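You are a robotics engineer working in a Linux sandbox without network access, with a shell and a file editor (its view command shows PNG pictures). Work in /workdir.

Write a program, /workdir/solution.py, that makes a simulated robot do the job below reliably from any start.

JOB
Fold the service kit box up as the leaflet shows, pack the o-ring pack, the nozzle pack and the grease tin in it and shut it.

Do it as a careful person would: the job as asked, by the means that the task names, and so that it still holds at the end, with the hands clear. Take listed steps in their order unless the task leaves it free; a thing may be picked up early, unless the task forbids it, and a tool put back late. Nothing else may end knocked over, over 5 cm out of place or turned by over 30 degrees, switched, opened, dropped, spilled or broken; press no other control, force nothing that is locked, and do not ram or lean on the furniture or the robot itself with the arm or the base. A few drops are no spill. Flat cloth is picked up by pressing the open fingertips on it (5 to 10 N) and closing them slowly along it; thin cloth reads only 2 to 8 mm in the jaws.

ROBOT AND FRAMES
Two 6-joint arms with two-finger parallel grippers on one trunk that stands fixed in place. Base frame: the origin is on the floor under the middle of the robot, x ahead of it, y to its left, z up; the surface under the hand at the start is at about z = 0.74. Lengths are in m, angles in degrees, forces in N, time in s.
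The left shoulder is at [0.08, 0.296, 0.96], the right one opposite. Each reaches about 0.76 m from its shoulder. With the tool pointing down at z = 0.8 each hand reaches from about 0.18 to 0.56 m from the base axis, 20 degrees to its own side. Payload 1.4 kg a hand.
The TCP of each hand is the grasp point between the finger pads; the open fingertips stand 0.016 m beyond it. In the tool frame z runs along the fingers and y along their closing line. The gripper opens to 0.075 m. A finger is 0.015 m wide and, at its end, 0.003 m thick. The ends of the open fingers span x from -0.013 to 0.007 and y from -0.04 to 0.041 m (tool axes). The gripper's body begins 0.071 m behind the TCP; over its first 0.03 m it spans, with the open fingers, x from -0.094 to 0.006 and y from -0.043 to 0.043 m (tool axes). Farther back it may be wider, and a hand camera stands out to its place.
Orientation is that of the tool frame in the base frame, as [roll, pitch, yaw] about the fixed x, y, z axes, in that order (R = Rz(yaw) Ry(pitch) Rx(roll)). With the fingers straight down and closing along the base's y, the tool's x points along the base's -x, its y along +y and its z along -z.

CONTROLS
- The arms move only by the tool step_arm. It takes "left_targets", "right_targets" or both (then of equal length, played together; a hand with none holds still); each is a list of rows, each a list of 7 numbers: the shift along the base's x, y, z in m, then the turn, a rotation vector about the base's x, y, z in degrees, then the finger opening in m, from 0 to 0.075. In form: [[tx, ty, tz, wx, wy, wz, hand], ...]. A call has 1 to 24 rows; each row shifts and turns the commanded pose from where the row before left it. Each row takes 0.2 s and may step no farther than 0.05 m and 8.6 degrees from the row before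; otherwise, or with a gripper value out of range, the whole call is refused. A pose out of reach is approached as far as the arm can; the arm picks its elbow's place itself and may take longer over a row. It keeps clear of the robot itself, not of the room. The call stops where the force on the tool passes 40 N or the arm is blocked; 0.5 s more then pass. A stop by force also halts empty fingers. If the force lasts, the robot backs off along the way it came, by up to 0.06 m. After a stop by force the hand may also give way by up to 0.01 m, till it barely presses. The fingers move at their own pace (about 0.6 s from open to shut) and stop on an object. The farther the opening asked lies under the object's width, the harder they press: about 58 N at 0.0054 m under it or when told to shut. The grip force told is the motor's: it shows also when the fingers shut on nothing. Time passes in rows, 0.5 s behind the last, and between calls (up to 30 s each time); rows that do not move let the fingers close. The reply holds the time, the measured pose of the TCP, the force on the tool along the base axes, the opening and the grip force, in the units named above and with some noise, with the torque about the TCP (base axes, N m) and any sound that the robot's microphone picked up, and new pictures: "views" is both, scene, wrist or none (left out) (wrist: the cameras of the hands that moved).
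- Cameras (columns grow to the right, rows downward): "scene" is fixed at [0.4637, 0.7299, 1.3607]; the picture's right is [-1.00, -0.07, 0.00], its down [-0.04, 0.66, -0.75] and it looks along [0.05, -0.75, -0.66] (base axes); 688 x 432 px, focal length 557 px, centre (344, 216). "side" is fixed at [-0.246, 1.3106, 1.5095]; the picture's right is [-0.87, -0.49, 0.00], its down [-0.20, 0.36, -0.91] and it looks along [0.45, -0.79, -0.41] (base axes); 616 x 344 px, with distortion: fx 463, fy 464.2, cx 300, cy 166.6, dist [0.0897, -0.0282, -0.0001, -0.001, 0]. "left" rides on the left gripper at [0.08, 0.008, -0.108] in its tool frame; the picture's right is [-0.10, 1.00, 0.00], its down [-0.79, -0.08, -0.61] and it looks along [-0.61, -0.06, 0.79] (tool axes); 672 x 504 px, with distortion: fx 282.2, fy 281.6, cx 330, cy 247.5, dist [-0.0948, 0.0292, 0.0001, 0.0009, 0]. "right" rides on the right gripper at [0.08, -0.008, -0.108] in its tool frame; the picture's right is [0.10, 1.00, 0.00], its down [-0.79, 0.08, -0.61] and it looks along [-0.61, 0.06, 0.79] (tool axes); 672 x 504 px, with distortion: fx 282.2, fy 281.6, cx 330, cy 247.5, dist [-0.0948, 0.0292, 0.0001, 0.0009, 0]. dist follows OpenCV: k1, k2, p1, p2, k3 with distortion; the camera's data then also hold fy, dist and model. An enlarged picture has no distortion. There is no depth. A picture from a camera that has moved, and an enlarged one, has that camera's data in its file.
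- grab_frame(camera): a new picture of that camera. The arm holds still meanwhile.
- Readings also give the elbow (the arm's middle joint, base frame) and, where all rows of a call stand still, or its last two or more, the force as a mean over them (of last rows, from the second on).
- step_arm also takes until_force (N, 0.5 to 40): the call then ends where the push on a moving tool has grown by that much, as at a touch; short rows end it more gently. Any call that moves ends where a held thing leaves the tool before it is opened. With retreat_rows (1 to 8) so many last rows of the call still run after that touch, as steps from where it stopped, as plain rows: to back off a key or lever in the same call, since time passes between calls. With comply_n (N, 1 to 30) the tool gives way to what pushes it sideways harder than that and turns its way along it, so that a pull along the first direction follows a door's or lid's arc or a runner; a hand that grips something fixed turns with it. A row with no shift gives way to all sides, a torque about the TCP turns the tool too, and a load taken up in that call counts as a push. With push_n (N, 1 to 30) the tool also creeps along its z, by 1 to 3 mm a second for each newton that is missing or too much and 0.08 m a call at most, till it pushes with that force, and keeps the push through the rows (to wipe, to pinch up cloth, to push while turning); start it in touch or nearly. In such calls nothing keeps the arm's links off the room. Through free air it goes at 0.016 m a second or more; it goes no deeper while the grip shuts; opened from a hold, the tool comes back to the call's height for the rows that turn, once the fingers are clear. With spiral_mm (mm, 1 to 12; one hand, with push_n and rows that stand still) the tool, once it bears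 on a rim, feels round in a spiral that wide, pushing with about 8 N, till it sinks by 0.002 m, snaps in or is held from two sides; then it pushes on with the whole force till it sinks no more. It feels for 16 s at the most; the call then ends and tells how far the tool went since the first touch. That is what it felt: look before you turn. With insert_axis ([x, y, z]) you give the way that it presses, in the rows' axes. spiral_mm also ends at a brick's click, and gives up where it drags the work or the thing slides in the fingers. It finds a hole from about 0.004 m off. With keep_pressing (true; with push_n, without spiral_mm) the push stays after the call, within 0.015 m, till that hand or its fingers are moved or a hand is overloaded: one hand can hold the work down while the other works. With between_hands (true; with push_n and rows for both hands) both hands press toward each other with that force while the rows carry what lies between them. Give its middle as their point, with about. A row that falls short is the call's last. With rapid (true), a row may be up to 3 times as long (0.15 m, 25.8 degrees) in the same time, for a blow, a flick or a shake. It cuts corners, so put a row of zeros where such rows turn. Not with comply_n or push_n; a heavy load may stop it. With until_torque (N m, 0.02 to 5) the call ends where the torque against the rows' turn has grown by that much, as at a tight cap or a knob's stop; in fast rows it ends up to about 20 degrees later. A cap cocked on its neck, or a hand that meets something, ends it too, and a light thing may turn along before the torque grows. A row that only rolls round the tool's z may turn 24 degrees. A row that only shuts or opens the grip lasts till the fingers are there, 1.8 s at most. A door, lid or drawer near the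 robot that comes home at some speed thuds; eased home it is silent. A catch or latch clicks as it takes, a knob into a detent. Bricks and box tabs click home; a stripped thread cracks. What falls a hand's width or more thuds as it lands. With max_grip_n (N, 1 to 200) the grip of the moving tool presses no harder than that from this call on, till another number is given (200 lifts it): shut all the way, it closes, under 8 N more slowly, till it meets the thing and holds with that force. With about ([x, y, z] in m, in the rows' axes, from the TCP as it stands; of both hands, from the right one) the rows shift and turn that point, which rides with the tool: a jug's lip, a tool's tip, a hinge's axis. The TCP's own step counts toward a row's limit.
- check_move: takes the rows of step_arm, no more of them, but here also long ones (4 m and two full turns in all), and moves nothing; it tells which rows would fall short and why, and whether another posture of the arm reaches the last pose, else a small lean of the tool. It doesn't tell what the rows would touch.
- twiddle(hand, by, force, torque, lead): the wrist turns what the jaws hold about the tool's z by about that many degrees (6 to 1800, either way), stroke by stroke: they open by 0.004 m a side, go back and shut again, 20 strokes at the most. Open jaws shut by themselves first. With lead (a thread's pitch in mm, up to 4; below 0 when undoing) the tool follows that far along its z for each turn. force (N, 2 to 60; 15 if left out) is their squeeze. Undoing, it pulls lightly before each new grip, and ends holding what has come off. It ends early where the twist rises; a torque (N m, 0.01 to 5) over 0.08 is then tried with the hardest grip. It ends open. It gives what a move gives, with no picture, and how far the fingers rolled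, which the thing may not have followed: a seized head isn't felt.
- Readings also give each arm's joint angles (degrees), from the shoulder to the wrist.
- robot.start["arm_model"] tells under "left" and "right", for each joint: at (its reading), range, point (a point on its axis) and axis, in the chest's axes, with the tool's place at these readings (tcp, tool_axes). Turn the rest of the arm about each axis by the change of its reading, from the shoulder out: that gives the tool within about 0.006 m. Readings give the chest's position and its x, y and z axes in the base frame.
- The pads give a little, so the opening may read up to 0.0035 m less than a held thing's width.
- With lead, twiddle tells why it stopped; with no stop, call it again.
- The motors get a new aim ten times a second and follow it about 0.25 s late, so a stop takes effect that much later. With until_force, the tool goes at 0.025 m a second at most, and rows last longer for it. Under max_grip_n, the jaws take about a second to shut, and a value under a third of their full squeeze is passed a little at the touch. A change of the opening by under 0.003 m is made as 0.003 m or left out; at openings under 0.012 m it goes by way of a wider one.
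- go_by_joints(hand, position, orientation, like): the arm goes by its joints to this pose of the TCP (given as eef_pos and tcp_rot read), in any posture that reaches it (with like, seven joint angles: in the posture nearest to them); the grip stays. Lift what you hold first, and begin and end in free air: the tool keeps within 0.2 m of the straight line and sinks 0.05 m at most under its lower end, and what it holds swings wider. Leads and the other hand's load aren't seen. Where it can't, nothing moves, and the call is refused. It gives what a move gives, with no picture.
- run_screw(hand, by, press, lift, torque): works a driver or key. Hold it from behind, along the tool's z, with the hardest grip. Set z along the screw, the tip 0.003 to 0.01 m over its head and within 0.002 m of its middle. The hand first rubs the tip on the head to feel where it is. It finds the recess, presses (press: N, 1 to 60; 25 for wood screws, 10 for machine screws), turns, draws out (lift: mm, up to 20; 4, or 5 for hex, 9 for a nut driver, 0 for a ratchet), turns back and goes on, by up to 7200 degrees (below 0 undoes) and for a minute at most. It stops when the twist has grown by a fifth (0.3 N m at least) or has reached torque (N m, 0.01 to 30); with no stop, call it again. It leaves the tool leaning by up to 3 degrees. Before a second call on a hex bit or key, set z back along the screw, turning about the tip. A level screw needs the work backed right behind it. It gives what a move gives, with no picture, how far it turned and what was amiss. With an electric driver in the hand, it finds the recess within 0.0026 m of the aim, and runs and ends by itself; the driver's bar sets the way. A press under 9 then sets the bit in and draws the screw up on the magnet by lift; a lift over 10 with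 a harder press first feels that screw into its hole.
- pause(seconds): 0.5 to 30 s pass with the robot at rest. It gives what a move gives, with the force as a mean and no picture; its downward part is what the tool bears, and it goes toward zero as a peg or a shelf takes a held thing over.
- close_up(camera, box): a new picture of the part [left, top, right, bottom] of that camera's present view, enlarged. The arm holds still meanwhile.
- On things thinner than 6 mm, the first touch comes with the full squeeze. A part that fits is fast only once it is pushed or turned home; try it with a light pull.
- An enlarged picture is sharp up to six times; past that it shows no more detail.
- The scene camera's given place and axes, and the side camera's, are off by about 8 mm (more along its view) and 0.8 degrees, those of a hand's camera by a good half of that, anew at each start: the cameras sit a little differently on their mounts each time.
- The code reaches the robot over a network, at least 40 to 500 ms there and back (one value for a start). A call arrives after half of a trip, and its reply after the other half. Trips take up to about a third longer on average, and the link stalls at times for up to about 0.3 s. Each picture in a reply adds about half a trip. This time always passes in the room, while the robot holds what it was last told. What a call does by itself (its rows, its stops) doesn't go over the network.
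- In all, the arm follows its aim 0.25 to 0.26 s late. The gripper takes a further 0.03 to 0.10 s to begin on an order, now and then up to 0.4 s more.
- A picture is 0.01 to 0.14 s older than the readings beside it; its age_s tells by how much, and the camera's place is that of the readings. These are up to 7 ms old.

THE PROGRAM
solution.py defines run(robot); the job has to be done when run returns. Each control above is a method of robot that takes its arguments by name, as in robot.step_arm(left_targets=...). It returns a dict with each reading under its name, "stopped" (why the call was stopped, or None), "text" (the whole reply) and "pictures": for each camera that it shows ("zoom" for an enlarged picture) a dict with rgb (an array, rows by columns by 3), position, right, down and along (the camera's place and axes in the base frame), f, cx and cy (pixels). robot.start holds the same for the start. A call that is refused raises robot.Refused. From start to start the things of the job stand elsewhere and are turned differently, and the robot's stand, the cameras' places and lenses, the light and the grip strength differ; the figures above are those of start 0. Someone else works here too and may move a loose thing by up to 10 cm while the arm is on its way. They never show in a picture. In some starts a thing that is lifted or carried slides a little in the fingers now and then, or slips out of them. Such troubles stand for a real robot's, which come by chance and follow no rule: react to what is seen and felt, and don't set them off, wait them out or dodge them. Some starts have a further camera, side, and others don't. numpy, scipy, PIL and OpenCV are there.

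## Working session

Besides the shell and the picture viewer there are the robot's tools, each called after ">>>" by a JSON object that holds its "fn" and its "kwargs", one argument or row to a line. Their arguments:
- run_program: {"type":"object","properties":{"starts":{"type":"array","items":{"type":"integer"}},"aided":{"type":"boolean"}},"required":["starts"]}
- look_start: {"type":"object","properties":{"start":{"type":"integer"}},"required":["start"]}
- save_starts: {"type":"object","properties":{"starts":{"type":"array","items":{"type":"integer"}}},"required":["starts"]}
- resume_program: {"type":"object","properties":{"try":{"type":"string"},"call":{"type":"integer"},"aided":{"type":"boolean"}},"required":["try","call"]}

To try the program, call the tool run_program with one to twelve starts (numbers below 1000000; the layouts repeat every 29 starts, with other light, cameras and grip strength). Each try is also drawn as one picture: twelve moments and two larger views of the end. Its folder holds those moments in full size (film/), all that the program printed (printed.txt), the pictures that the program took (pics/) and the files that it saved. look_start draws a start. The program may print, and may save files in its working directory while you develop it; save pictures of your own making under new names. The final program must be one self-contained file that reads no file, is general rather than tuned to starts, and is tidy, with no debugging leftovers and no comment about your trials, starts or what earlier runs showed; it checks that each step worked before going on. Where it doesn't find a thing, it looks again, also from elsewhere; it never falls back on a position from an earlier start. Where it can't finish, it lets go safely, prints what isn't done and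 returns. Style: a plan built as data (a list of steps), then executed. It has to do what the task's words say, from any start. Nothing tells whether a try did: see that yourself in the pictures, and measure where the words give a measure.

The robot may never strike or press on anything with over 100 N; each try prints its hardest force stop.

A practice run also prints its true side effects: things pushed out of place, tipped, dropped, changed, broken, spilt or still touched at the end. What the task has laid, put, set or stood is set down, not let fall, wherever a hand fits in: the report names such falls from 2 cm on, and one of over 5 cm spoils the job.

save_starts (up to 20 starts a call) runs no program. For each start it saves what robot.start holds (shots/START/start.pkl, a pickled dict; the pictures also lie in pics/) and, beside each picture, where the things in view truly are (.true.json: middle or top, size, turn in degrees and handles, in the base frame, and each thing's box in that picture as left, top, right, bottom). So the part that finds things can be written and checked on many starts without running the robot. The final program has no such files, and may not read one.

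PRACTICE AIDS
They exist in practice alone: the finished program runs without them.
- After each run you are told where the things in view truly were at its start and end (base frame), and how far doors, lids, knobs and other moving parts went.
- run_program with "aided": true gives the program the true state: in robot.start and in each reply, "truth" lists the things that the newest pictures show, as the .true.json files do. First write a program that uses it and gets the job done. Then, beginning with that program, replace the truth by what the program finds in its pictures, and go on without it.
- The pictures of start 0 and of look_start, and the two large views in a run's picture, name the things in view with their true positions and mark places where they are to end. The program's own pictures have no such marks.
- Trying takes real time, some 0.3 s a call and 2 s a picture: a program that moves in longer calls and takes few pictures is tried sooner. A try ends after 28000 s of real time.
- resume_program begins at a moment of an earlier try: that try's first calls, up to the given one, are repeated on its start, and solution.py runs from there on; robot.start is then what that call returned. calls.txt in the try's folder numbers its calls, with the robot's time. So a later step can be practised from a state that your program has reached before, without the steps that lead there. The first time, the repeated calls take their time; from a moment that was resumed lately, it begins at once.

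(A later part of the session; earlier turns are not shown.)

```bash
cd /workdir; cat src/motion.py src/find.py exp/dev.py
```

```text
# ---------------------------------------------------------------- moving the arms

DOWN = np.diag([-1., 1., -1.])
TIP = np.array([0, 0, .016])
UP = np.array([0, 0, 1.])
OPEN = 0.075


def leaning(roll=0, pitch=0, yaw=0):
    """Tool axes: fingers down, then pointing to the left by roll and ahead by pitch."""
    return rx(roll) @ ry(-pitch) @ rz(yaw) @ DOWN


def tool_at(R, tips):
    return pose(R, tips - R @ TIP)


def read_pose(reply, hand):
    R = Rotation.from_euler("xyz", reply[hand + "_tcp_rot"], degrees=True).as_matrix()
    return pose(R, reply[hand + "_eef_pos"])


class Trouble(Exception):
    """A step cannot go on as planned."""


class Arm:
    """One arm: its readings, their calibration, and the lead that its soft joints need."""

    FRICTION = np.radians([.43, .45, 1., 1.05, 1.1, .95])
    FRICTION_PER_LOAD = np.radians([0, .16, 0, 0, 0, 0])
    SAG = np.radians([0, -.25, -.15, 0, 0, 0])
    STIFFNESS = np.array([80., 80, 80, 10, 10, 10])
    MOST_LEAD = np.radians(9)
    BACKLASH = np.radians([.13, .1, .04, .06, .07, .08])

    def __init__(self, start, hand):
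        self.hand = hand
        self.chain = Chain(start, hand)
        self.q = self.chain.q0
        self.side = np.zeros(6)
        self.push = np.zeros(3)
        self.aim = read_pose(start, hand)
        self.aim_known = False
        self.grip = start[hand + "_opening"]
        self.read(start)
        self.told_mount = inv(self.aim) @ View(start["pictures"][hand]).told
        self.mount = self.told_mount
        self.offsets = np.zeros(6)
        self.base = np.eye(4)
        self.flange = np.eye(4)
        self.shoulder = self.chain.points[0]

    def read(self, reply):
        self.q = self.chain.ik(read_pose(reply, self.hand), self.q)[0]
        self.opening = reply[self.hand + "_opening"]
        self.force = np.array(reply[self.hand + "_contact_force"])

    def true_pose(self, q, side=0):
        return self.base @ self.chain.fk(q + self.offsets - side * self.BACKLASH) @ self.flange

    @property
    def T(self):
        return self.true_pose(self.q, self.side)

    @property
    def camera(self):
        return self.T @ self.mount

    def joints_for(self, T, q, margin=4):
        q, error = self.chain.ik(inv(self.base) @ T @ inv(self.flange), q + self.offsets)
        q = q - self.offsets
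        room = np.degrees(np.minimum(q - self.chain.limits[:, 0], self.chain.limits[:, 1] - q))
        if error > 3e-4 or room.min() < margin:
            raise Trouble(f"the {self.hand} hand does not reach {T[:3, 3].round(3)}")
        return q

    def reaches(self, *poses):
        try:
            for T in poses:
                self.joints_for(T, self.joints_for(tool_at(DOWN, (.35, T[1, 3], .85)), self.chain.q0, -1))
        except Trouble:
            return False
        return True

    def shoulder_load(self, q):
        T, P, A = self.chain.frames(q)
        masses = zip((1, .9, .6, .6), ((P[1] + P[2]) / 2, (P[2] + P[3]) / 2, (P[4] + P[5]) / 2, apply(T, [-.044, 0, -.1])))
        return abs(sum(np.cross(p - P[1], [0, 0, -9.8 * m]) @ A[1] for m, p in masses))

    def lead(self, q, side):
        return side * (self.FRICTION + self.FRICTION_PER_LOAD * self.shoulder_load(q)) + self.SAG

    def aims_along(self, ways):
        """The commanded poses that make the tool follow these waypoints, and the last sides."""
        q, side, aims = self.q, self.side.copy(), []
        turned = q - side * self.BACKLASH
        for way in ways:
            q = self.joints_for(way.T, q)
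            step = q - turned
            moving = np.abs(step) > np.radians(.06)
            side = np.where(step * side > 0, side, np.where(moving, np.sign(step), side))
            turned = np.where(step * side > 0, q, turned)
            extra = self.chain.jacobian(q)[1][:3].T @ way.push / self.STIFFNESS
            extra /= max(np.abs(extra).max() / self.MOST_LEAD, 1)
            side = np.where(~moving & (np.abs(extra) > np.radians(.15)), np.sign(extra), side)
            aims.append(self.chain.fk(q + side * self.BACKLASH + self.lead(q, side) + extra))
        return aims, side

    def steps_along(self, ways, speed):
        steps = [Way(self.T, self.grip, self.push)]
        for way in ways:
            steps += steps[-1].steps_to(way, speed)
        return steps[1:]

    def rows_along(self, steps):
        """The rows of step_arm for these steps, and the state that they leave the arm in.

        The fingers answer sooner than the arm, so they get their orders a row later.
        """
        aims, side = self.aims_along(steps)
        rows, last = [], self.aim
        openings = [self.grip] + [float(np.clip(way.opening, 0, OPEN)) for way in steps]
        for aim, opening in zip(aims + aims[-1:], openings):
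            d = difference(last, aim)
            n = int(max(np.linalg.norm(d[:3]) / .048, np.degrees(np.linalg.norm(d[3:])) / 8.4)) + 1
            rows += [[*map(float, d[:3] / n), *map(float, np.degrees(d[3:] / n)), opening]] * n
            last = aim
        return rows, (last, side, rows[-1][6], steps[-1].push)


class Way:
    """A waypoint: true pose of the tool, finger opening, and the push that it is to give."""

    def __init__(self, T, opening=None, push=(0, 0, 0)):
        self.T, self.opening, self.push = T, opening, np.array(push, float)

    def moved(self, shift, push=(0, 0, 0)):
        return Way(pose(self.T[:3, :3], self.T[:3, 3] + shift), self.opening, push)

    def steps_to(self, other, speed):
        """Waypoints a row apart up to the other, the fingertips going straight."""
        tip = pose(None, TIP)
        d = difference(self.T @ tip, other.T @ tip)
        turn = np.linalg.norm(d[3:])
        opening = self.opening if other.opening is None else other.opening
        n = int(max(max(np.linalg.norm(d[:3]), .1 * turn) / (speed * .2), turn / .11,
                    np.linalg.norm(other.push - self.push) / 4)) + 1
        return [Way(shifted(self.T @ tip, d * t) @ inv(tip), self.opening + t * (opening - self.opening),
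                    self.push + t * (other.push - self.push)) for t in np.arange(1, n + 1) / n]


class Rig:
    """Both arms and the calls to the robot."""

    def __init__(self, robot):
        self.robot = robot
        self.reply = robot.start
        self.arms = {hand: Arm(robot.start, hand) for hand in HANDS}
        self.clicks = 0

    def take(self, reply):
        self.reply = reply
        self.clicks += reply["text"].count("click")
        for arm in self.arms.values():
            arm.read(reply)
            if reply["stopped"]:
                arm.aim, arm.side, arm.push = read_pose(reply, arm.hand), np.zeros(6), np.zeros(3)
            if reply["stopped"] or f"{arm.hand} hand out of reach" in reply["text"]:
                arm.aim_known = False
        return reply

    def move(self, paths, speed=.1, **options):
        """Take hands through lists of waypoints, together.

        Card that slides out from between open fingers ends a call too; the move then goes on.
        """
        pressing = {hand: [Way(arm.T, arm.grip, arm.push)] for hand, arm in self.arms.items()
                    if hand not in paths and arm.push.any()}
        paths = {hand: self.arms[hand].steps_along(ways, speed) for hand, ways in paths.items()}
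        while True:
            plans = {hand: self.arms[hand].rows_along(ways) for hand, ways in paths.items()}
            count = max(len(rows) for rows, _ in plans.values())
            count += count > 4
            rows = {hand + "_targets": rows + [[0] * 6 + rows[-1][6:]] * (count - len(rows))
                    for hand, (rows, _) in plans.items()}
            for k in range(0, count, 24):
                reply = self.take(self.robot.step_arm(**{name: part[k:k + 24] for name, part in rows.items()}, **options))
                if reply["stopped"]:
                    break
            else:
                for hand, (_, end) in plans.items():
                    arm = self.arms[hand]
                    arm.aim, arm.side, arm.grip, arm.push = end
                return
            if "until_force" in options:
                return
            if "left the tool" not in reply["stopped"] or all(self.arms[hand].grip == 0 for hand in paths):
                raise Trouble(reply["stopped"])
            if pressing:
                self.move(pressing)
            row = k + int(re.search(r"row (\d+)", reply["text"]).group(1))
            paths = {hand: ways[min(row, len(ways)) - 1:] for hand, ways in paths.items()}

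    def go(self, hand, *ways, speed=.1, **options):
        self.move({hand: ways}, speed, **options)

    def reach(self, hand, *ways, speed=.1, within=.0012):
        """Go through free air and correct what the joints' friction leaves at the end."""
        self.go(hand, *ways, speed=speed)
        for _ in range(4):
            if np.linalg.norm(apply(self.arms[hand].T, TIP) - apply(ways[-1].T, TIP)) < within:
                break
            self.go(hand, ways[-1])

    def follow(self, hand, ways, speed=.04, within=.0015, most=(6, 6, 10)):
        """Go through waypoints against a load, pushing harder where the tool falls behind."""
        arm, more = self.arms[hand], np.zeros(3)
        for way in ways:
            for _ in range(3):
                self.go(hand, Way(way.T, way.opening, way.push + more), speed=speed)
                error = apply(way.T, TIP) - apply(arm.T, TIP)
                J = arm.chain.jacobian(arm.q)[1][:3]
                more = np.clip(more + .7 * np.linalg.solve(J / arm.STIFFNESS @ J.T, error), np.negative(most), most)
                if np.linalg.norm(error) < within:
                    break

    def reset(self, hand, T):
        """Command a pose outright, so that the aim is known again."""
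        arm = self.arms[hand]
        aim = arm.chain.fk(arm.joints_for(T, arm.q))
        reply = self.robot.go_by_joints(
            hand=hand, position=aim[:3, 3].tolist(), like=self.reply[hand + "_joint angles"],
            orientation=Rotation.from_matrix(aim[:3, :3]).as_euler("xyz", degrees=True).tolist())
        arm.aim, arm.side, arm.push, arm.aim_known = aim, np.zeros(6), np.zeros(3), True
        self.take(reply)

    def grip(self, hand, opening, **options):
        self.arms[hand].grip = opening
        return self.take(self.robot.step_arm(**{hand + "_targets": [[0] * 6 + [float(opening)]] * 2}, **options))


# ---------------------------------------------------------------- looking

BOARD = block((-150, 145), (-450, 450), (780, 830))
PARK = {hand: tool_at(leaning(-16 * s, 10), np.array([.28, .24 * s, .955])) for hand, s in SIGN.items()}
TABLE_TOP = block(np.arange(340, 640, 15), np.arange(-400, 250, 15), TABLE * 1000)
CAMERAS = ("scene", *HANDS)


def ramp(x, zero, one):
    return np.clip((x - zero) / (one - zero), 0, 1)


# Colours are judged by the logarithms of red, green and blue over those of the table.

def dark_blue(r, g, b):
    return np.minimum(ramp(b - r, .3, .6), ramp(r, .15, -.2))


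def yellow(r, g, b):
    return ramp(g - b, .1, .45)


def red(r, g, b):
    return ramp(r - g, .15, .45)


class Thing:
    """A thing to pack: its size, its colour, its place in the box, and where it was last seen."""

    def __init__(self, name, size, colour, berth):
        self.name, self.size, self.colour, self.berth = name, np.divide(size, 1000), colour, berth
        self.round = size[0] == size[1]
        self.T = None

    def outside(self, points):
        """How far points, given in the thing's own frame, lie outside its outline."""
        if self.round:
            return np.linalg.norm(points[..., :2], axis=-1) - self.size[0] / 2
        return (np.abs(points[..., :2]) - self.size[:2] / 2).max(-1)

    def corners(self, margin=0):
        x, y, z = self.size * 1000
        return apply(self.T, block((-x / 2 - margin, x / 2 + margin), (-y / 2 - margin, y / 2 + margin), (0, z)))

    def find(self, views, centre, reach):
        """Look for the thing within reach of a point, standing at its level. Tells whether it is there."""
        tints = [self.colour(*view.tints).astype(np.float32) for view in views]
        for tint, view in zip(tints, views):
            tint[view.hidden > 0] = np.nan
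        yaws = np.arange(0, 1 if self.round else 180, 10)
        for cell in (.003, .001):
            n, m = int(reach / cell), int(.06 / cell)
            grid = np.arange(-n - m, n + m + 1) * cell
            maps = np.array([np.minimum(*[view.from_above(tint, centre[0] + grid, centre[1] + grid, centre[2] + z)
                                          for z in (0, self.size[2])]) for view, tint in zip(views, tints)])
            seen = np.nansum(maps, 0) / np.maximum(np.isfinite(maps).sum(0), 1)
            around = np.stack(np.broadcast_arrays(grid[n:-n, None], grid[None, n:-n], 0), -1)
            matches = []
            for yaw in yaws:
                d = self.outside(around @ rz(yaw)) / cell
                inside = np.clip(.5 - d, 0, 1)
                ring = np.clip(.5 + .008 / cell - d, 0, 1) - inside
                matches.append(cv2.filter2D(seen, -1, inside / inside.sum() - 1.6 * ring / ring.sum())[m:-m, m:-m])
            a, i, j = np.unravel_index(np.argmax(matches), np.shape(matches))
            centre, reach, yaw = centre + np.array([i - n, j - n, 0]) * cell, .006, yaws[a]
            yaws = yaws if self.round else yaw + np.arange(-9, 10, 1.5)
        self.match = np.max(matches)
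        if self.match > .42:
            self.T = pose(rz(yaw), centre)
        return self.match > .42


class Eyes:
    """The scene camera and the hands' cameras, with what their given poses are off by."""

    def __init__(self, rig):
        self.rig = rig
        self.whole = {camera: View(rig.robot.start["pictures"][camera]) for camera in CAMERAS}
        self.corrections = dict.fromkeys(CAMERAS, np.eye(4))
        self.table = {}

    def given_pose(self, camera):
        return self.rig.arms[camera].camera if camera in HANDS else self.whole[camera].told

    def pose_of(self, camera):
        """The corrections of a hand's camera hold for its parking pose."""
        away = camera in HANDS and np.linalg.norm(difference(self.rig.arms[camera].T, PARK[camera])) > .04
        return self.given_pose(camera) if away else self.corrections[camera] @ self.given_pose(camera)

    def take(self, camera, points=None):
        """A new picture, enlarged to these points, with the robot masked."""
        if points is None:
            picture = self.rig.robot.grab_frame(camera=camera)["pictures"][camera]
        else:
            whole = self.whole[camera]
            u = np.clip(whole.project(points, self.pose_of(camera)), 0, whole.size)
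            half = whole.size / 2 * np.clip((np.ptp(u, axis=0) / whole.size).max(), 1 / 6, 1)
            middle = np.clip((u.min(0) + u.max(0)) / 2, half, whole.size - half)
            part = np.r_[middle - half, middle + half].round().astype(int).tolist()
            picture = self.rig.robot.close_up(camera=camera, box=part)["pictures"]["zoom"]
        view = View(picture)
        if camera in HANDS:
            arm = self.rig.arms[camera]
            arm.q = arm.chain.ik(view.told @ inv(arm.told_mount), arm.q)[0]
        view.T = self.pose_of(camera)
        parts = [BOARD, *[part for arm in self.rig.arms.values() for part in arm_parts(arm)]]
        view.hidden = silhouette(view, parts, int(view.f[0] * (.025 if camera in HANDS else .012)))
        view.tints = self.tints(camera, view)
        return view

    def tints(self, camera, view):
        light = np.log(cv2.GaussianBlur(view.rgb.astype(np.float32), (0, 0), .8) + 8)
        u = view.project(TABLE_TOP)
        x, y = u[view.shows(u)].astype(int).T
        brown = light[y, x][light[y, x, 0] - light[y, x, 2] > .4]
        if len(brown) > 30 or camera not in self.table:
            self.table[camera] = np.median(brown if len(brown) else light.reshape(-1, 3), 0)
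        return np.moveaxis(light - self.table[camera], -1, 0)

    def aligned(self, camera, box, slack):
        """A new picture with its camera fitted to the flat blank, or None if it shows too little of that."""
        view = self.take(camera, None if camera in HANDS else extent(box, slack + .02))
        if slack > .02:
            view.T = box.T @ inv(search_card([view], box, slack, 12).T) @ view.T
        turn = .06 if camera in HANDS else .015
        fit_card([view], box, np.zeros(6), {}, [[.015] * 3 + [turn] * 3], [.016, .012, .008, .005, .003, .002, .0012])
        hits = agreement([view], box)
        return view if share(hits) > .7 and hits.sum() > 70 else None

    def register(self, box):
        """Make all cameras agree on the flat blank, the hands being parked."""
        for camera in CAMERAS:
            view = self.aligned(camera, box, .05)
            if view:
                self.corrections[camera] = view.T @ inv(self.given_pose(camera))


def outline_points(box):
    return np.vstack([apply(F, np.c_[PANELS[name][3], np.zeros(len(PANELS[name][3]))] / 1000)
                      for name, F in box.frames().items()])


def extent(box, margin):
    """Points that bound the card, with a margin round it."""
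    return (outline_points(box)[:, None] + block((-1000, 1000), (-1000, 1000), (0, 1000)) * margin).reshape(-1, 3)


def follow_card(views, box, before, creases):
    """The card as the views show it, and the share of its edges that they bear out.

    box is what is expected, before the angles that were last seen, and creases the ranges of
    those that were worked on since, from the floor outward.
    """
    place, cameras = [.01, .01, 0, 0, 0, .05], [[.0006] * 3 + [.002] * 3] * len(views)
    starts = [view.T for view in views]
    steady, loose = ~edges_carried_by(creases), dict.fromkeys(HINGES, 3)

    def fit(box, bends, radii, among=True):
        for view, T in zip(views, starts):
            view.T = T
        box = fit_card(views, box, place, bends, cameras, radii, among)
        box.hits = agreement(views, box, among)
        return box

    def scanned(box):
        for k, (crease, (low, high)) in enumerate(creases.items()):
            later = [] if crease == "wall top" else list(creases)[k + 1:]
            box = scan_crease(views, box, crease, np.arange(low, high + 1, 3), ~edges_carried_by(later))
        return box

    def best(boxes):
        return max(boxes, key=lambda box: 2 * box.hits.sum() - len(box.hits))

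    placed = [fit(box, loose, [.008, .005, .003, .002], steady)]
    for reach, turn in ((.04, 10), (.14, 40), (.22, 100)):
        if share(best(placed).hits) < .75:
            placed.append(fit(search_card(views, box, reach, turn, steady), loose, [.008, .005, .003, .002], steady))
    box = best(placed)
    guesses = [box, scanned(box), scanned(box.bent({crease: before[crease] for crease in creases}))] if creases else [box]
    box = best([fit(guess, loose | dict.fromkeys(creases, 8), [.004, .003, .002, .0015]) for guess in guesses])
    return box, share(box.hits)

import pickle, os, time, traceback
np.set_printoptions(precision=1,suppress=True,linewidth=200)
def truth_angles(truth):
    out={}
    for t in truth:
        if 'now' in t and t['name'].startswith('service kit box '):
            n=t['name'][16:].replace('lid wing','wing')
            out[n if n in HINGES else 'tuck' if ('flap' in n or 'tuck' in n) else n]=t['now']
    return out
def truth_box(truth):
    T={t['name']:t for t in truth}; A=[];B=[]
    ref={'':(0,0),' left front ear':(-94.3,109),' right front ear':(-94.3,-109),' left side':(0,109.2),' right side':(0,-109.2),' inner wall':(-143.1,0),' front wall':(-91.9,0),' wall top':(-117.7,0),' back wall':(91.9,0),' left back ear':(91.1,109),' right back ear':(91.1,-109),' lid':(178.3,0),' left lid wing':(181.1,98.8),' right lid wing':(181.1,-98.8)}
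    for k,p in ref.items():
        if 'service kit box'+k in T: A.append(complex(*p)/1000); B.append(complex(*T['service kit box'+k]['centre'][:2]))
    A,B=np.array(A),np.array(B); r=((B-B.mean())*np.conj(A-A.mean())).sum(); r/=abs(r); c=B.mean()-r*A.mean()
    return pose(rz(np.degrees(np.angle(r))),[c.real,c.imag,.74])
def overlay(view,box,name=None):
    im=np.ascontiguousarray(view.rgb[...,::-1]); k,P,u,n=visible_edges(view,box); ok=agreement([view],box)
    im[view.hidden>0]=im[view.hidden>0]//2+np.uint8([60,0,0])
    for p,o in zip(u,ok): cv2.circle(im,(int(p[0]*16),int(p[1]*16)),16,(0,200,0) if o else (0,0,255),-1,cv2.LINE_AA,4)
    if name: cv2.imwrite(name,im)
    return im
def abbr(k): return ''.join(w[0] for w in k.split()).upper()
def short(a): return ' '.join(abbr(k)+f'={v:.0f}' for k,v in a.items() if abs(v)>2.5)
COST={}
class Count:
    def __init__(s,robot,n=0): s.robot=robot; s.n=n; s.start=robot.start; s.Refused=robot.Refused; s.truth={}; s.fresh={}; s.t=0; s.note(robot.start)
    def note(s,r):
        s.t=r.get('time_s',s.t)
        if r.get('truth') and r.get('pictures'):
            s.truth|={t['name']:t for t in r['truth']}; s.fresh|={t['name']:t for t in r['truth']}
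    def __getattr__(s,k):
        f=getattr(s.robot,k)
        def g(**kw):
            s.n+=1; t=time.time(); r=f(**kw); s.note(r); c=COST.setdefault(k,[0,0]); c[0]+=1; c[1]+=time.time()-t
            extra=[l[:200] for l in r['text'].split('\n') if not l.startswith(('time','left_','right_','chest','left joints','right joints')) and 'times; it has' not in l and l.strip() and l!='taken' and not l.startswith('stops so far')]
            if extra: print('  call',s.n,extra)
            return r
        return g
def register_module():
    import sys,types
    m=types.ModuleType(__name__); m.__dict__.update(globals()); sys.modules[__name__]=m
def lean_view(v):
    v=copy.copy(v); v.rgb=cv2.imencode('.png',v.rgb)[1]; v.hidden=cv2.imencode('.png',v.hidden)[1]; v.white=None; v.tints=None; return v
def full_view(v,table=None):
    v=copy.copy(v); v.rgb=cv2.imdecode(v.rgb,1); v.hidden=cv2.imdecode(v.hidden,0); v.white=cv2.GaussianBlur(v.rgb.min(2).astype(np.float32)/255,(0,0),.6); return v
def save(name,job):
    register_module(); r=job.rig.robot; job.rig.robot=None; rep=job.rig.reply; job.rig.reply=None
    for t in job.tips.values():
        for v,_,_ in t: v.tints=v.white=v.rgb=v.hidden=None
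    pickle.dump((r.n,job),open(f'ck_{name}.pkl','wb')); job.rig.robot=r; job.rig.reply=rep
class U(pickle.Unpickler):
    def find_class(s,m,n): return globals()[n] if n in globals() and not m.startswith(('numpy','scipy','builtins')) else super().find_class(m,n)
def load(path,robot):
    n,job=U(open('/workdir/runs/'+path,'rb')).load(); job.rig.robot=Count(robot,n); job.rig.reply=robot.start
    return job
def load_of(arm):
    qa=arm.chain.ik(arm.aim,arm.q)[0]; J=arm.chain.jacobian(arm.q)[1]
    tau=(qa-arm.q-arm.lead(arm.q,arm.side))*arm.STIFFNESS; w=1/(arm.FRICTION*arm.STIFFNESS)
    return np.linalg.lstsq(J[:3].T*w[:,None],tau*w,rcond=None)[0]
def true_place(job):
    T=job.rig.robot.truth; b=T.get('service kit box')
    if not b: return None
    ax=[T[k]['axis'] for k in T if k.endswith(('front wall','back wall')) and k in job.rig.robot.fresh]
    yaw=np.degrees(np.arctan2(-ax[0][0],ax[0][1])) if ax and not b.get('tilt') else b['yaw']+90
    return np.array(b['centre']),(yaw-yaw_of(job.box.T)+90)%180-90,b.get('tilt')
def report(job,tag):
    r=job.rig.robot; b=job.box
    out=f'{tag} t{r.t:.0f} trust{getattr(job,"trust",0):.2f} box{b.T[:2,3]*1000} {yaw_of(b.T):.1f} {short(b.angles)}'
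    p=true_place(job)
    if p:
        ta=truth_angles(r.fresh.values())
        out+=f' || off{(p[0]-b.T[:3,3])[:2]*1000} {p[1]:.1f}'+(f' tilt{p[2]}' if p[2] else '')+' true: '+' '.join(f'{abbr(k)}={v:.0f}' for k,v in ta.items() if abs(v-b.angles[k])>2.5)
        for t in job.things:
            if t.T is not None and t.name in r.fresh:
                c=r.fresh[t.name]; e=(np.array(c['centre'])-t.T[:3,3])[:2]*1000-(p[0]-b.T[:3,3])[:2]*1000; y=0 if t.round else (c['yaw']-yaw_of(t.T)+90)%180-90
                if np.abs(e).max()>3.5 or abs(y)>4 or c.get('tilt'): out+=f' !{t.name[:3]}{e} {y:.0f} m{t.match:.2f} tilt{c.get("tilt")}'
    print(out)
def say(job,tag,h=None,finger=0,cam='scene'):
    r=job.rig.robot; r.fresh={}; r.grab_frame(camera=cam); out='    '+tag
    if h:
        a=job.arms[h]; out+=f' {job.tip(h,finger)} F{job.frame[:3,:3].T@load_of(a)} o{a.opening*1000:.1f}'
    p=true_place(job); print(out,short(truth_angles(r.fresh.values())),f'box{(p[0]-job.box.T[:3,3])*1000} {p[1]:.0f} t{p[2]}' if p else '')
_follow=follow_card; _look=Job.look; _survey=Job.survey; _find=Thing.find
LOOKS=[]
def follow_card(views,box,before,creases):
    LOOKS.append(([lean_view(v) for v in views],copy.deepcopy(box),dict(before),dict(creases))); return _follow(views,box,before,creases)
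def look(job,creases={}):
    r=job.rig.robot; r.fresh={}; LOOKS.clear(); t=time.process_time()
    try: views=_look(job,creases)
    finally:
        register_module(); pickle.dump((LOOKS[:],list(r.fresh.values()),job.things,job.eyes.table),open(f'look_{r.n:04d}.pkl','wb'))
    cv2.imwrite(f'look_{r.n:04d}.jpg',np.hstack([cv2.resize(overlay(v,job.box),(600,int(600*v.size[1]/v.size[0])))[:376] for v in views]))
    report(job,f'  look{r.n} cpu{time.process_time()-t:.1f}'); return views
def survey(job,*a):
    try: _survey(job,*a)
    finally: print('  survey',[len(v) for v in job.looks.values()],[len(v) for v in job.tips.values()],getattr(job,'misfits',np.zeros(0))*1000)
    report(job,'  surveyed')
def find(t,views,centre,reach):
    ok=_find(t,views,centre,reach)
    if len(views)==1 or reach>.2: print(f'    {t.name} m{t.match:.2f}',t.T[:3,3]*1000 if ok else None,f'{yaw_of(t.T):.0f}' if ok else '')
    return ok
Job.look=look; Job.survey=survey; Thing.find=find
RESUME=None; UNTIL=None
def run(robot):
    t0=time.time()
    if RESUME: job=load(f'{RESUME[0]}/ck_{RESUME[1]}.pkl',robot); first=RESUME[1]
    else: job=Job(Count(robot)); first=0
    steps=plan(job)
    for k,step in list(enumerate(steps))[first:UNTIL]:
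        save(k,job)
        if not step.done(): print(f'[{k}] {step.name} call {job.rig.robot.n} real{time.time()-t0:.0f}')
        if not carry_out(job,step): print('FAILED',step.name); break
    else: save(k+1,job); print('end call',job.rig.robot.n,f'real{time.time()-t0:.0f}')
    job.withdraw(); print('cost',{k:(n,round(t)) for k,(n,t) in COST.items()})
```

```bash
cd /workdir; cat src/card.py src/vision.py src/body.py src/track.py
```

```text
# ---------------------------------------------------------------- the card
# Box frame: origin on the table under the middle of the floor, x from the front wall to the
# lid, y to the left, z up. Outlines are those of the flat blank, in mm.

TABLE = 0.74
CARD = 0.003


def mirrored(points):
    return [(x, -y) for x, y in points[::-1]]


def both_halves(points):
    return points + mirrored(points)


def card_panels():
    """name: (parent, a point of the hinge, hinge axis, outline clockwise from above)."""
    panels = {
        "floor": (None, None, None, both_halves([(-69.1, 86.5), (69.1, 86.5)])),
        "front wall": ("floor", (-69.1, 0), (0, 1), both_halves([(-114.8, 87.9), (-69.1, 87.9)])),
        "wall top": ("front wall", (-114, 0), (0, 1), both_halves([(-120.9, 83.9), (-114, 83.9)])),
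        "inner wall": ("wall top", (-120.9, 0), (0, 1), both_halves(
            [(-163.8, 31.3), (-166.8, 32.8), (-166.8, 63.7), (-163.8, 65.2), (-163.8, 80.9), (-120.9, 83.9)])),
        "back wall": ("floor", (69.1, 0), (0, -1), both_halves([(69.1, 86.7), (114.9, 86.7)])),
        "lid": ("back wall", (114, 0), (0, -1), both_halves([(114, 83), (243.6, 83)])),
        "tuck": ("lid", (242.6, 0), (0, -1), both_halves([(242.6, 77.9), (280.4, 65.8)])),
    }
    for hand, s in zip(HANDS, (1, -1)):
        for name, parent, point, axis, outline in (
                ("side", "floor", (0, 86.5), (s, 0), [(-66.3, 86.5), (-66.3, 131.8), (66.3, 131.8), (66.3, 86.5)]),
                ("front ear", hand + " side", (-65.7, 110), (0, 1),
                 [(-65.7, 89.8), (-124.3, 89.8), (-124.3, 119.7), (-104.1, 129.8), (-65.7, 129.8)]),
                ("back ear", hand + " side", (65.7, 110), (0, -1),
                 [(65.7, 129.8), (98.7, 129.9), (119.1, 119.8), (119.1, 89.8), (65.7, 89.8)]),
                ("wing", "lid", (178, 82), (s, 0),
                 [(121, 82), (122.4, 89.8), (129.8, 99.9), (144.2, 110.4), (161.7, 119.4), (222.5, 119.4), (237, 82)])):
            panels[f"{hand} {name}"] = (parent, (point[0], s * point[1]), axis, outline if s > 0 else mirrored(outline))
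    return panels


PANELS = card_panels()
HINGES = [name for name in PANELS if name != "floor"]
SLOT = [(-60, 29.4), (-60, 65.2), (-64.5, 65.2), (-64.5, 29.4)]


def hinge_line(name):
    _, point, axis, _ = PANELS[name]
    return np.array([point[0] / 1000, point[1] / 1000, CARD / 2]), np.array([axis[0], axis[1], 0.])


class Box:
    """Where the card lies and how far each of its creases is bent (degrees)."""

    def __init__(self, T, angles=None):
        self.T = T
        self.angles = dict.fromkeys(HINGES, 0.) | (angles or {})

    def bent(self, angles, still="floor"):
        """The card with other angles, one panel staying where it is."""
        box = Box(self.T, self.angles | angles)
        if still != "floor":
            box.T = self.frames()[still] @ inv(box.frames()[still]) @ box.T
        return box

    def frames(self):
        """For each panel, the pose that takes points of the flat blank to the base frame."""
        F = {"floor": self.T}
        for name in HINGES:
            F[name] = F[PANELS[name][0]] @ turn_about(*hinge_line(name), np.radians(self.angles[name]))
        return F

    def at(self, x, y, z, panel="floor"):
        """A point given in mm on the flat blank, carried along by a panel."""
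        return apply(self.T if panel == "floor" else self.frames()[panel], np.array([x, y, z]) / 1000)


# ---------------------------------------------------------------- seeing the card

class View:
    """A picture with its camera."""

    def __init__(self, picture, T=None):
        self.rgb = picture["rgb"]
        self.f = np.array([picture["f"], picture.get("fy", picture["f"])])
        self.c = np.array([picture["cx"], picture["cy"]])
        self.dist = np.array(picture.get("dist", np.zeros(5)), float)
        axes = np.array([picture["right"], picture["down"], picture["along"]]).T
        self.told = pose(Rotation.from_matrix(axes).as_matrix(), picture["position"])
        self.T = self.told if T is None else T
        self.size = np.array(self.rgb.shape[1::-1])
        self.white = cv2.GaussianBlur(self.rgb.min(2).astype(np.float32) / 255, (0, 0), .6)
        self.hidden = np.zeros(self.rgb.shape[:2], np.uint8)

    def project(self, points, T=None):
        """Pixels of points; those behind the camera land far outside the picture."""
        p = apply(inv(self.T if T is None else T), points)
        x = p[..., :2] / np.maximum(p[..., 2:], 1e-3)
        r2 = np.minimum((x ** 2).sum(-1, keepdims=True), 3)
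        k1, k2, p1, p2, _ = self.dist
        skew = 2 * x[..., :1] * x[..., 1:] * [p1, p2] + (r2 + 2 * x ** 2) * [p2, p1]
        return (x * (1 + k1 * r2 + k2 * r2 ** 2) + skew) * self.f + self.c - .5

    def rays(self, pixels):
        K = np.array([[self.f[0], 0, self.c[0] - .5], [0, self.f[1], self.c[1] - .5], [0, 0, 1]])
        x = cv2.undistortPointsIter(np.asarray(pixels, float).reshape(-1, 1, 2), K, self.dist, None, None,
                                    (cv2.TERM_CRITERIA_COUNT, 20, 0))[:, 0]
        return np.c_[x, np.ones(len(x))] @ self.T[:3, :3].T

    def on_level(self, pixels, z):
        d = self.rays(pixels)
        return self.T[:3, 3] + d * ((z - self.T[2, 3]) / np.minimum(d[:, 2:], -1e-3))

    def sample(self, image, pixels):
        p = np.asarray(pixels, np.float32)
        return map_coordinates(image, [p[..., 1], p[..., 0]], order=1, mode="nearest")

    def from_above(self, image, xs, ys, z):
        """An image of this view laid on a level grid; what is out of sight is not a number."""
        u = self.project(np.stack(np.broadcast_arrays(xs[:, None], ys[None, :], z), -1)).astype(np.float32)
        return cv2.remap(image, u[..., 0], u[..., 1], cv2.INTER_LINEAR, borderValue=np.nan)

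    def shows(self, pixels, margin=2):
        inside = ((pixels >= margin) & (pixels < self.size - 1 - margin)).all(-1)
        u = np.clip(np.round(pixels), 0, self.size - 1).astype(int)
        return inside & (self.hidden[u[..., 1], u[..., 0]] == 0)


# ---------------------------------------------------------------- the shape of the arms

def block(x, y, z):
    return np.array(np.meshgrid(x, y, z)).reshape(3, -1).T / 1000


def ball(centre, radius):
    d = np.array([v for v in block(*[(-1, 0, 1)] * 3) if v.any()])
    return centre + radius * d / np.linalg.norm(d, axis=1, keepdims=True)


FINGER_SECTIONS = [(16, -4.3, 2.2), (0, -15, 4.5), (-15, -29, 8), (-31, -48, 15), (-50, -80, 22)]


def hand_parts(opening):
    """Convex pieces of a hand in its tool frame, each as its corners."""
    parts = [block((-94, 7), (-50, 50), (-71, -101)), block((-75, -13), (-31, 31), (-101, -190)),
             block((-14, 90), (-16, 16), (-112, -128)), block((76, 108), (-24, 24), (-108, -138))]
    for s in (1, -1):
        y = s * opening * 500
        sections = [block((x, 7), (y, y + s * thick), z) for z, x, thick in FINGER_SECTIONS]
        parts += [np.vstack(pair) for pair in zip(sections, sections[1:])]
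        parts.append(block((-94, 8), (y - s * 3, y + s * 23), (-50, -71)))
    return parts


def arm_parts(arm):
    """Convex pieces of a whole arm in the base frame."""
    _, P, A = arm.chain.frames(arm.q + arm.offsets)
    P = apply(arm.base, P)
    links = [(P[1], .05, P[2], .055), (P[2], .055, P[3], .045), (P[3], .048, P[4], .042), (P[4], .042, P[5], .036)]
    return [apply(arm.T, part) for part in hand_parts(arm.opening)] + [
        np.vstack([ball(a, r), ball(b, t)]) for a, r, b, t in links]


def silhouette(view, parts, margin):
    """Mask of the pixels that convex pieces cover."""
    mask = np.zeros(view.rgb.shape[:2], np.uint8)
    for part in parts:
        a, b = np.triu_indices(len(part), 1)
        if apply(inv(view.T), part)[:, 2].min() < .05:
            part = np.vstack([part[a] + t * (part[b] - part[a]) for t in np.linspace(0, 1, 9)])
        p = apply(inv(view.T), part)
        ahead = (p[:, 2] > .01) & (np.hypot(p[:, 0], p[:, 1]) < 2.5 * p[:, 2])
        if ahead.sum() > 2:
            cv2.fillConvexPoly(mask, cv2.convexHull(view.project(part[ahead]).round().astype(np.int32)), 1)
    return cv2.dilate(mask, np.ones((2 * margin + 1,) * 2, np.uint8))


# ---------------------------------------------------------------- fitting the card to pictures

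def card_edges(spacing=3.):
    """Points along the panels' edges: panel, panel beyond its crease (or -1), crease, place on
    the flat blank, direction and outward normal."""
    names = list(PANELS)
    outlines = [(name, PANELS[name][3]) for name in HINGES] + [("floor", SLOT), ("floor", mirrored(SLOT))]
    found = []
    for name, outline in outlines:
        creases = [other for other in HINGES if other == name or PANELS[other][0] == name]
        for a, b in zip(np.array(outline, float), np.roll(outline, -1, 0)):
            length = np.linalg.norm(b - a)
            along = (b - a) / length
            on = [c for c in creases if abs(along @ PANELS[c][2]) > .99 and
                  abs((a - PANELS[c][1]) @ [along[1], -along[0]]) < 1.6]
            beyond = names.index(PANELS[name][0] if on[0] == name else on[0]) if on else -1
            for s in np.linspace(1.5, length - 1.5, int(length / spacing) + 1) if length > 5 else ():
                found.append((names.index(name), beyond, HINGES.index(on[0]) if on else 0,
                              *(a + s * along) / 1000, *along, -along[1], along[0]))
    found = np.array(found)
    return *found[:, :3].T.astype(int), *[np.c_[found[:, k:k + 2], np.zeros(len(found))] for k in (3, 5, 7)]


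def carried_by(name):
    return [] if name == "floor" else [name] + carried_by(PANELS[name][0])


def half_planes(outline):
    hull = cv2.convexHull(np.float32(outline) / 1000, clockwise=False)[:, 0].astype(float)
    d = np.roll(hull, -1, 0) - hull
    normals = np.c_[d[:, 1], -d[:, 0]] / np.linalg.norm(d, axis=1, keepdims=True)
    return normals, (normals * hull).sum(1)


EDGE_PANEL, EDGE_BEYOND, EDGE_CREASE, EDGE_POINT, EDGE_ALONG, EDGE_OUT = card_edges()
CARRIED = np.array([[hinge in carried_by(name) for hinge in HINGES] for name in PANELS])
HULLS = [half_planes(PANELS[name][3]) for name in PANELS]


def in_line(frames, eye, points, own):
    """Which points have a panel other than their own before them, and which behind them."""
    before, behind = np.zeros((2, len(points)), bool)
    distance = np.linalg.norm(points - eye, axis=1)
    for k, (F, (normals, bounds)) in enumerate(zip(frames, HULLS)):
        e, p = apply(inv(F), eye), apply(inv(F), points)
        for level in (0, CARD):
            t = (level - e[2]) / np.where(np.abs(p[:, 2] - e[2]) < 1e-9, 1e-9, p[:, 2] - e[2])
            hit = (t > 0) & (own != k) & ((e[:2] + t[:, None] * (p[:, :2] - e[:2])) @ normals.T < bounds + .0003).all(1)
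            before |= hit & ((1 - t) * distance > .002)
            behind |= hit & ((t - 1) * distance > .005)
    return before, behind


def visible_edges(view, box, among=True):
    """Edge points where the camera sees white card end: index, place, pixel, outward normal there.

    These are cut edges whose dark face shows, and cuts and folds that stand against the room.
    """
    frames = np.array([F for F in map(box.frames().get, PANELS)])
    eye = view.T[:3, 3]
    inner = np.array([apply(inv(F), eye)[2] > CARD / 2 for F in frames])
    folded = np.array([box.angles[name] > 40 for name in HINGES])
    k = np.flatnonzero(among & ((EDGE_BEYOND < 0) | folded[EDGE_CREASE] & ~inner[EDGE_PANEL] & inner[EDGE_BEYOND]))
    panel = EDGE_PANEL[k]
    P, along, out = (np.einsum("nij,nj->ni", frames[panel, :3, :3], v) for v in (
        EDGE_POINT[k] + np.outer(inner[panel], [0, 0, CARD]), EDGE_ALONG[k], EDGE_OUT[k]))
    P += frames[panel, :3, 3]
    u = view.project(P)
    t = view.project(P + 1e-4 * along) - u
    n = np.c_[-t[:, 1], t[:, 0]] / (np.linalg.norm(t, axis=1, keepdims=True) + 1e-12)
    across = ((view.project(P + 1e-4 * out) - u) * n).sum(1)
    n *= np.sign(across)[:, None]
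    depth = np.maximum((P - eye) @ view.T[:3, 2], 1e-3)
    slant = np.abs(across) * 1e4 * depth / view.f[0]
    dark = (EDGE_BEYOND[k] < 0) & (((eye - P) * out).sum(1) * CARD * view.f[0] / depth ** 2 > .8)
    before, behind = in_line(frames, eye, P, panel)
    good = view.shows(u) & (depth > .03) & (slant > .12) & ~before & (dark | ~behind)
    return k[good], P[good], u[good], n[good]


def find_edges(view, u, n, radius):
    """Where white card ends along each normal: offset in pixels and strength."""
    s = np.arange(-radius - 1, radius + 1.01, .5)
    line = u[:, None] + n[:, None] * s[None, :, None]
    white = view.sample(view.white, line)
    fall = (white[:, :-2] - white[:, 2:]) / (white[:, :-2] + .25) * view.shows(line[:, 1:-1], 0)
    s = s[1:-1]
    j = np.clip((np.minimum(fall, .2 + .2 * fall) * np.exp(-(s / radius) ** 2)).argmax(1), 1, len(s) - 2)
    rows = np.arange(len(j))
    drop = white[:, :-2] - white[:, 2:]
    for _ in range(2):
        j = np.clip(j + np.sign(drop[rows, j + 1] - drop[rows, j - 1]).astype(int) *
                    (np.maximum(drop[rows, j + 1], drop[rows, j - 1]) > drop[rows, j]), 1, len(s) - 2)
    a, b, c = drop[rows, j - 1], drop[rows, j], drop[rows, j + 1]
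    return s[j] + .25 * np.clip((a - c) / np.minimum(a - 2 * b + c, -1e-6), -2, 2), fall[rows, j]


def twisted(T, d, centre):
    R = rotvec(d[3:])
    return pose(R, centre + d[:3] - R @ centre) @ T


def fit_card(views, box, place, bends, cameras, radii, among=True):
    """Fit the card, and the cameras, to the edges in the views.

    place, bends and cameras are the spreads of the box's pose, of its creases and of each
    camera's pose; radii are the search widths of the rounds, in metres.
    """
    centre = box.T[:3, 3].copy()
    spread = np.r_[place, np.radians([bends.get(name, 0) for name in HINGES]), np.ravel(cameras)] + 1e-7
    x = np.zeros(len(spread))
    first, starts = box, [view.T for view in views]
    for radius in radii:
        found = []
        for view in views:
            k, P, u, n = visible_edges(view, box, among)
            reach = float(np.clip(radius * view.f[0] / np.linalg.norm(centre - view.T[:3, 3]), 1.5, 45))
            offset, strength = find_edges(view, u, n, reach)
            local = np.einsum("nij,nj->ni", np.array([inv(F) for F in map(box.frames().get, PANELS)])[EDGE_PANEL[k]],
                              np.c_[P, np.ones(len(P))])
            good = strength > .06
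            found.append((EDGE_PANEL[k][good], local[good], (u + n * offset[:, None])[good], n[good], reach))
        for _ in range(3):
            frames = box.frames()
            stack = np.array([frames[name] for name in PANELS])
            pivots = np.array([apply(frames[name], hinge_line(name)[0]) for name in HINGES])
            axes = np.array([frames[name][:3, :3] @ hinge_line(name)[1] for name in HINGES])
            H, g = np.diag(spread ** -2.), x / spread ** 2
            for i, (view, (panel, local, target, n, reach)) in enumerate(zip(views, found)):
                P = np.einsum("nij,nj->ni", stack[panel], local)[:, :3]
                u = view.project(P)
                r = ((u - target) * n).sum(1)
                G = np.stack([((view.project(P + e) - u) * n).sum(1) / 1e-5 for e in np.eye(3) * 1e-5], 1)
                J = np.zeros((len(P), len(x)))
                J[:, :6] = np.c_[G, np.cross(P - centre, G)]
                J[:, 6:20] = np.einsum("nhi,ni->nh", np.cross(axes, P[:, None] - pivots), G) * CARRIED[panel]
                J[:, 20 + 6 * i:26 + 6 * i] = -J[:, :6]
                scale = max(.5, reach / 4)
                w = 1 / (1 + (r / scale) ** 2) ** 2 / (2.5 * scale) ** 2
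                H += J.T @ (J * w[:, None])
                g += J.T @ (w * r)
            x -= np.linalg.solve(H, g)
            box = Box(twisted(first.T, x[:6], centre),
                      {name: first.angles[name] + np.degrees(x[6 + j]) for j, name in enumerate(HINGES)})
            for i, view in enumerate(views):
                view.T = twisted(starts[i], x[20 + 6 * i:26 + 6 * i], centre)
    box.spread = np.sqrt(np.diag(np.linalg.inv(H)))
    return box


def agreement(views, box, among=True, within=.0015):
    """For each edge point in sight, whether the picture has an edge there."""
    found = []
    for view in views:
        _, _, u, n = visible_edges(view, box, among)
        reach = max(within * view.f[0] / np.linalg.norm(box.T[:3, 3] - view.T[:3, 3]), 1)
        offset, strength = find_edges(view, u, n, 1.5 * reach)
        found.append((strength > .06) & (np.abs(offset) < reach))
    return np.concatenate(found)


def share(hits):
    return hits.sum() / (len(hits) + 4)


def edges_carried_by(creases):
    """Which edge points move with any of these creases."""
    return CARRIED[:, [HINGES.index(name) for name in creases]].any(1)[EDGE_PANEL]


def scan_crease(views, box, crease, angles, among=True):
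    """The card with a crease at that of the angles which the pictures bear out best."""
    among = edges_carried_by([crease]) & among

    def score(angle):
        hits = agreement(views, box.bent({crease: angle}), among, .0025)
        return 2 * hits.sum() - len(hits) - .05 * abs(angle - box.angles[crease])

    return box.bent({crease: max(angles, key=score)})


def search_card(views, box, reach, turn, among=True, cell=.004):
    """The card, shifted by up to reach and turned by up to turn to where its outline stands out best."""
    n, m = int(reach / cell), int(.32 / cell)
    turns = np.arange(-turn, turn + .1, 2)
    grid = np.arange(-n - m, n + m + 1) * cell
    centre = box.T[:3, 3]
    total = np.zeros((len(turns), 2 * n + 1, 2 * n + 1), np.float32)
    for view in views:
        whole = copy.copy(view)
        whole.shows = lambda pixels: np.ones(len(pixels), bool)
        _, P, u, normal = (v[::4] for v in visible_edges(whole, box, among))
        light = np.where(view.hidden, np.nan, np.log(view.white + .1)).astype(np.float32)
        step = normal * .005 * view.f[0] / np.linalg.norm(P - view.T[:3, 3], axis=1, keepdims=True)
        levels = np.round((P[:, 2] - TABLE - CARD) / .015) * .015 + TABLE + CARD
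        for z in np.unique(levels):
            image = view.from_above(light, centre[0] + grid, centre[1] + grid, z)
            here = (levels == z) & (np.abs(u - view.c) < 1.6 * view.f).all(1)
            if here.any():
                pairs = np.stack([view.on_level(u[here] + s * step[here], z) - centre for s in (-1, 1)], 1)
                for sheet, angle in zip(total, turns):
                    for (i, j), (k, l) in np.clip(np.round((pairs @ rz(angle).T)[..., :2] / cell).astype(int) + m, 0, 2 * m):
                        fall = image[i:i + 2 * n + 1, j:j + 2 * n + 1] - image[k:k + 2 * n + 1, l:l + 2 * n + 1]
                        sheet += np.where(np.isnan(fall), 0, np.clip(fall, -.4, .4) - .1)
    a, i, j = np.unravel_index(total.argmax(), total.shape)
    return Box(twisted(box.T, np.array([(i - n) * cell, (j - n) * cell, 0, 0, 0, np.radians(turns[a])]), centre), box.angles)


# ---------------------------------------------------------------- calibration

TIP_MARK = np.array([.0065, .0012, .012])


def tip_marks(opening):
    return np.array([TIP_MARK * [1, s, 1] + [0, s * opening / 2, 0] for s in (1, -1)])


def fingertips_in(view, mount, opening):
    """Pixels of the two fingertips in an enlarged picture of the hand's own camera."""
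    red = cv2.GaussianBlur(view.rgb[..., 0].astype(np.float32), (0, 0), 1)
    rows, columns = np.indices(red.shape)
    found = []
    for mark in tip_marks(opening):
        u = view.project(mark, mount)
        mm = view.f[0] * .001 / np.linalg.norm(mark - mount[:3, 3])
        near = np.hypot(columns - u[0], rows - u[1]) < 18 * mm
        dark = np.percentile(red[near], 4)
        light = np.percentile(red[near & (red > dark + 40)], 25) if (red[near] > dark + 40).any() else dark
        count, labels, stats, _ = cv2.connectedComponentsWithStats((near & (red < (dark + light) / 2)).astype(np.uint8))
        if count < 2:
            return None
        y, x = np.nonzero(labels == 1 + stats[1:, cv2.CC_STAT_AREA].argmax())
        end = y < y.min() + 2.5 * mm
        if np.ptp(x[end]) > 7 * mm or np.hypot(x[end].mean() - u[0], y.min() - u[1]) > 15 * mm:
            return None
        found.append([x[end].mean(), y[end].mean()])
    return np.array(found)


def calibrate(arms, looks, tips, places):
    """Fit each arm's joint offsets, base and camera mount to its views of the blank.

    looks: per hand, (joints, sides, number of the blank's place, camera pose in the box frame);
    tips: per hand, (view, opening, pixels). Gives the blank's places and the misfit of each look.
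    """
    spread = np.r_[np.radians([1.5] * 6), [.006] * 3, np.radians([.8] * 3), [.004] * 3, np.radians([.4] * 3),
                   [.001] * 3, np.radians([.2] * 3)]
    shoulder = {hand: arm.chain.points[1] for hand, arm in arms.items()}
    first = 3 * len(places)

    def misfits(x):
        moved = [twisted(T, np.array([dx, dy, 0, 0, 0, turn]) * .05, T[:3, 3])
                 for T, (dx, dy, turn) in zip(places, x[:first].reshape(-1, 3) * [1, 1, 4])]
        seen, pixels = [], []
        for (hand, arm), p in zip(arms.items(), x[first:].reshape(len(arms), -1) * spread):
            arm.offsets = p[:6]
            arm.base = twisted(np.eye(4), p[6:12], shoulder[hand])
            arm.mount = arm.told_mount @ shifted(np.eye(4), p[12:18])
            arm.flange = shifted(np.eye(4), p[18:])
            for q, side, place, camera in looks[hand]:
                d = difference(arm.true_pose(q, side), moved[place] @ camera @ inv(arm.mount))
                seen.append(d / np.repeat([.0005, .002], 3) / max(np.linalg.norm(camera[:3, 3]) / .25, 1) ** 2)
            for view, opening, found in tips[hand]:
                pixels.append((view.project(tip_marks(opening), arm.mount) - found).ravel() / (view.f[0] * .001))
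        return moved, np.array(seen), np.ravel(pixels)

    def residuals(x, soft):
        _, seen, pixels = misfits(x)
        return np.r_[(seen / (1 + (seen / soft) ** 2) ** .25).ravel(), pixels, x]

    x = np.zeros(first + len(arms) * len(spread))
    for soft in (30, 3):
        x = least_squares(residuals, x, x_scale="jac", max_nfev=6, args=(soft,)).x
    moved, seen, _ = misfits(x)
    return moved, np.linalg.norm(seen[:, :3], axis=1) * .0005
```

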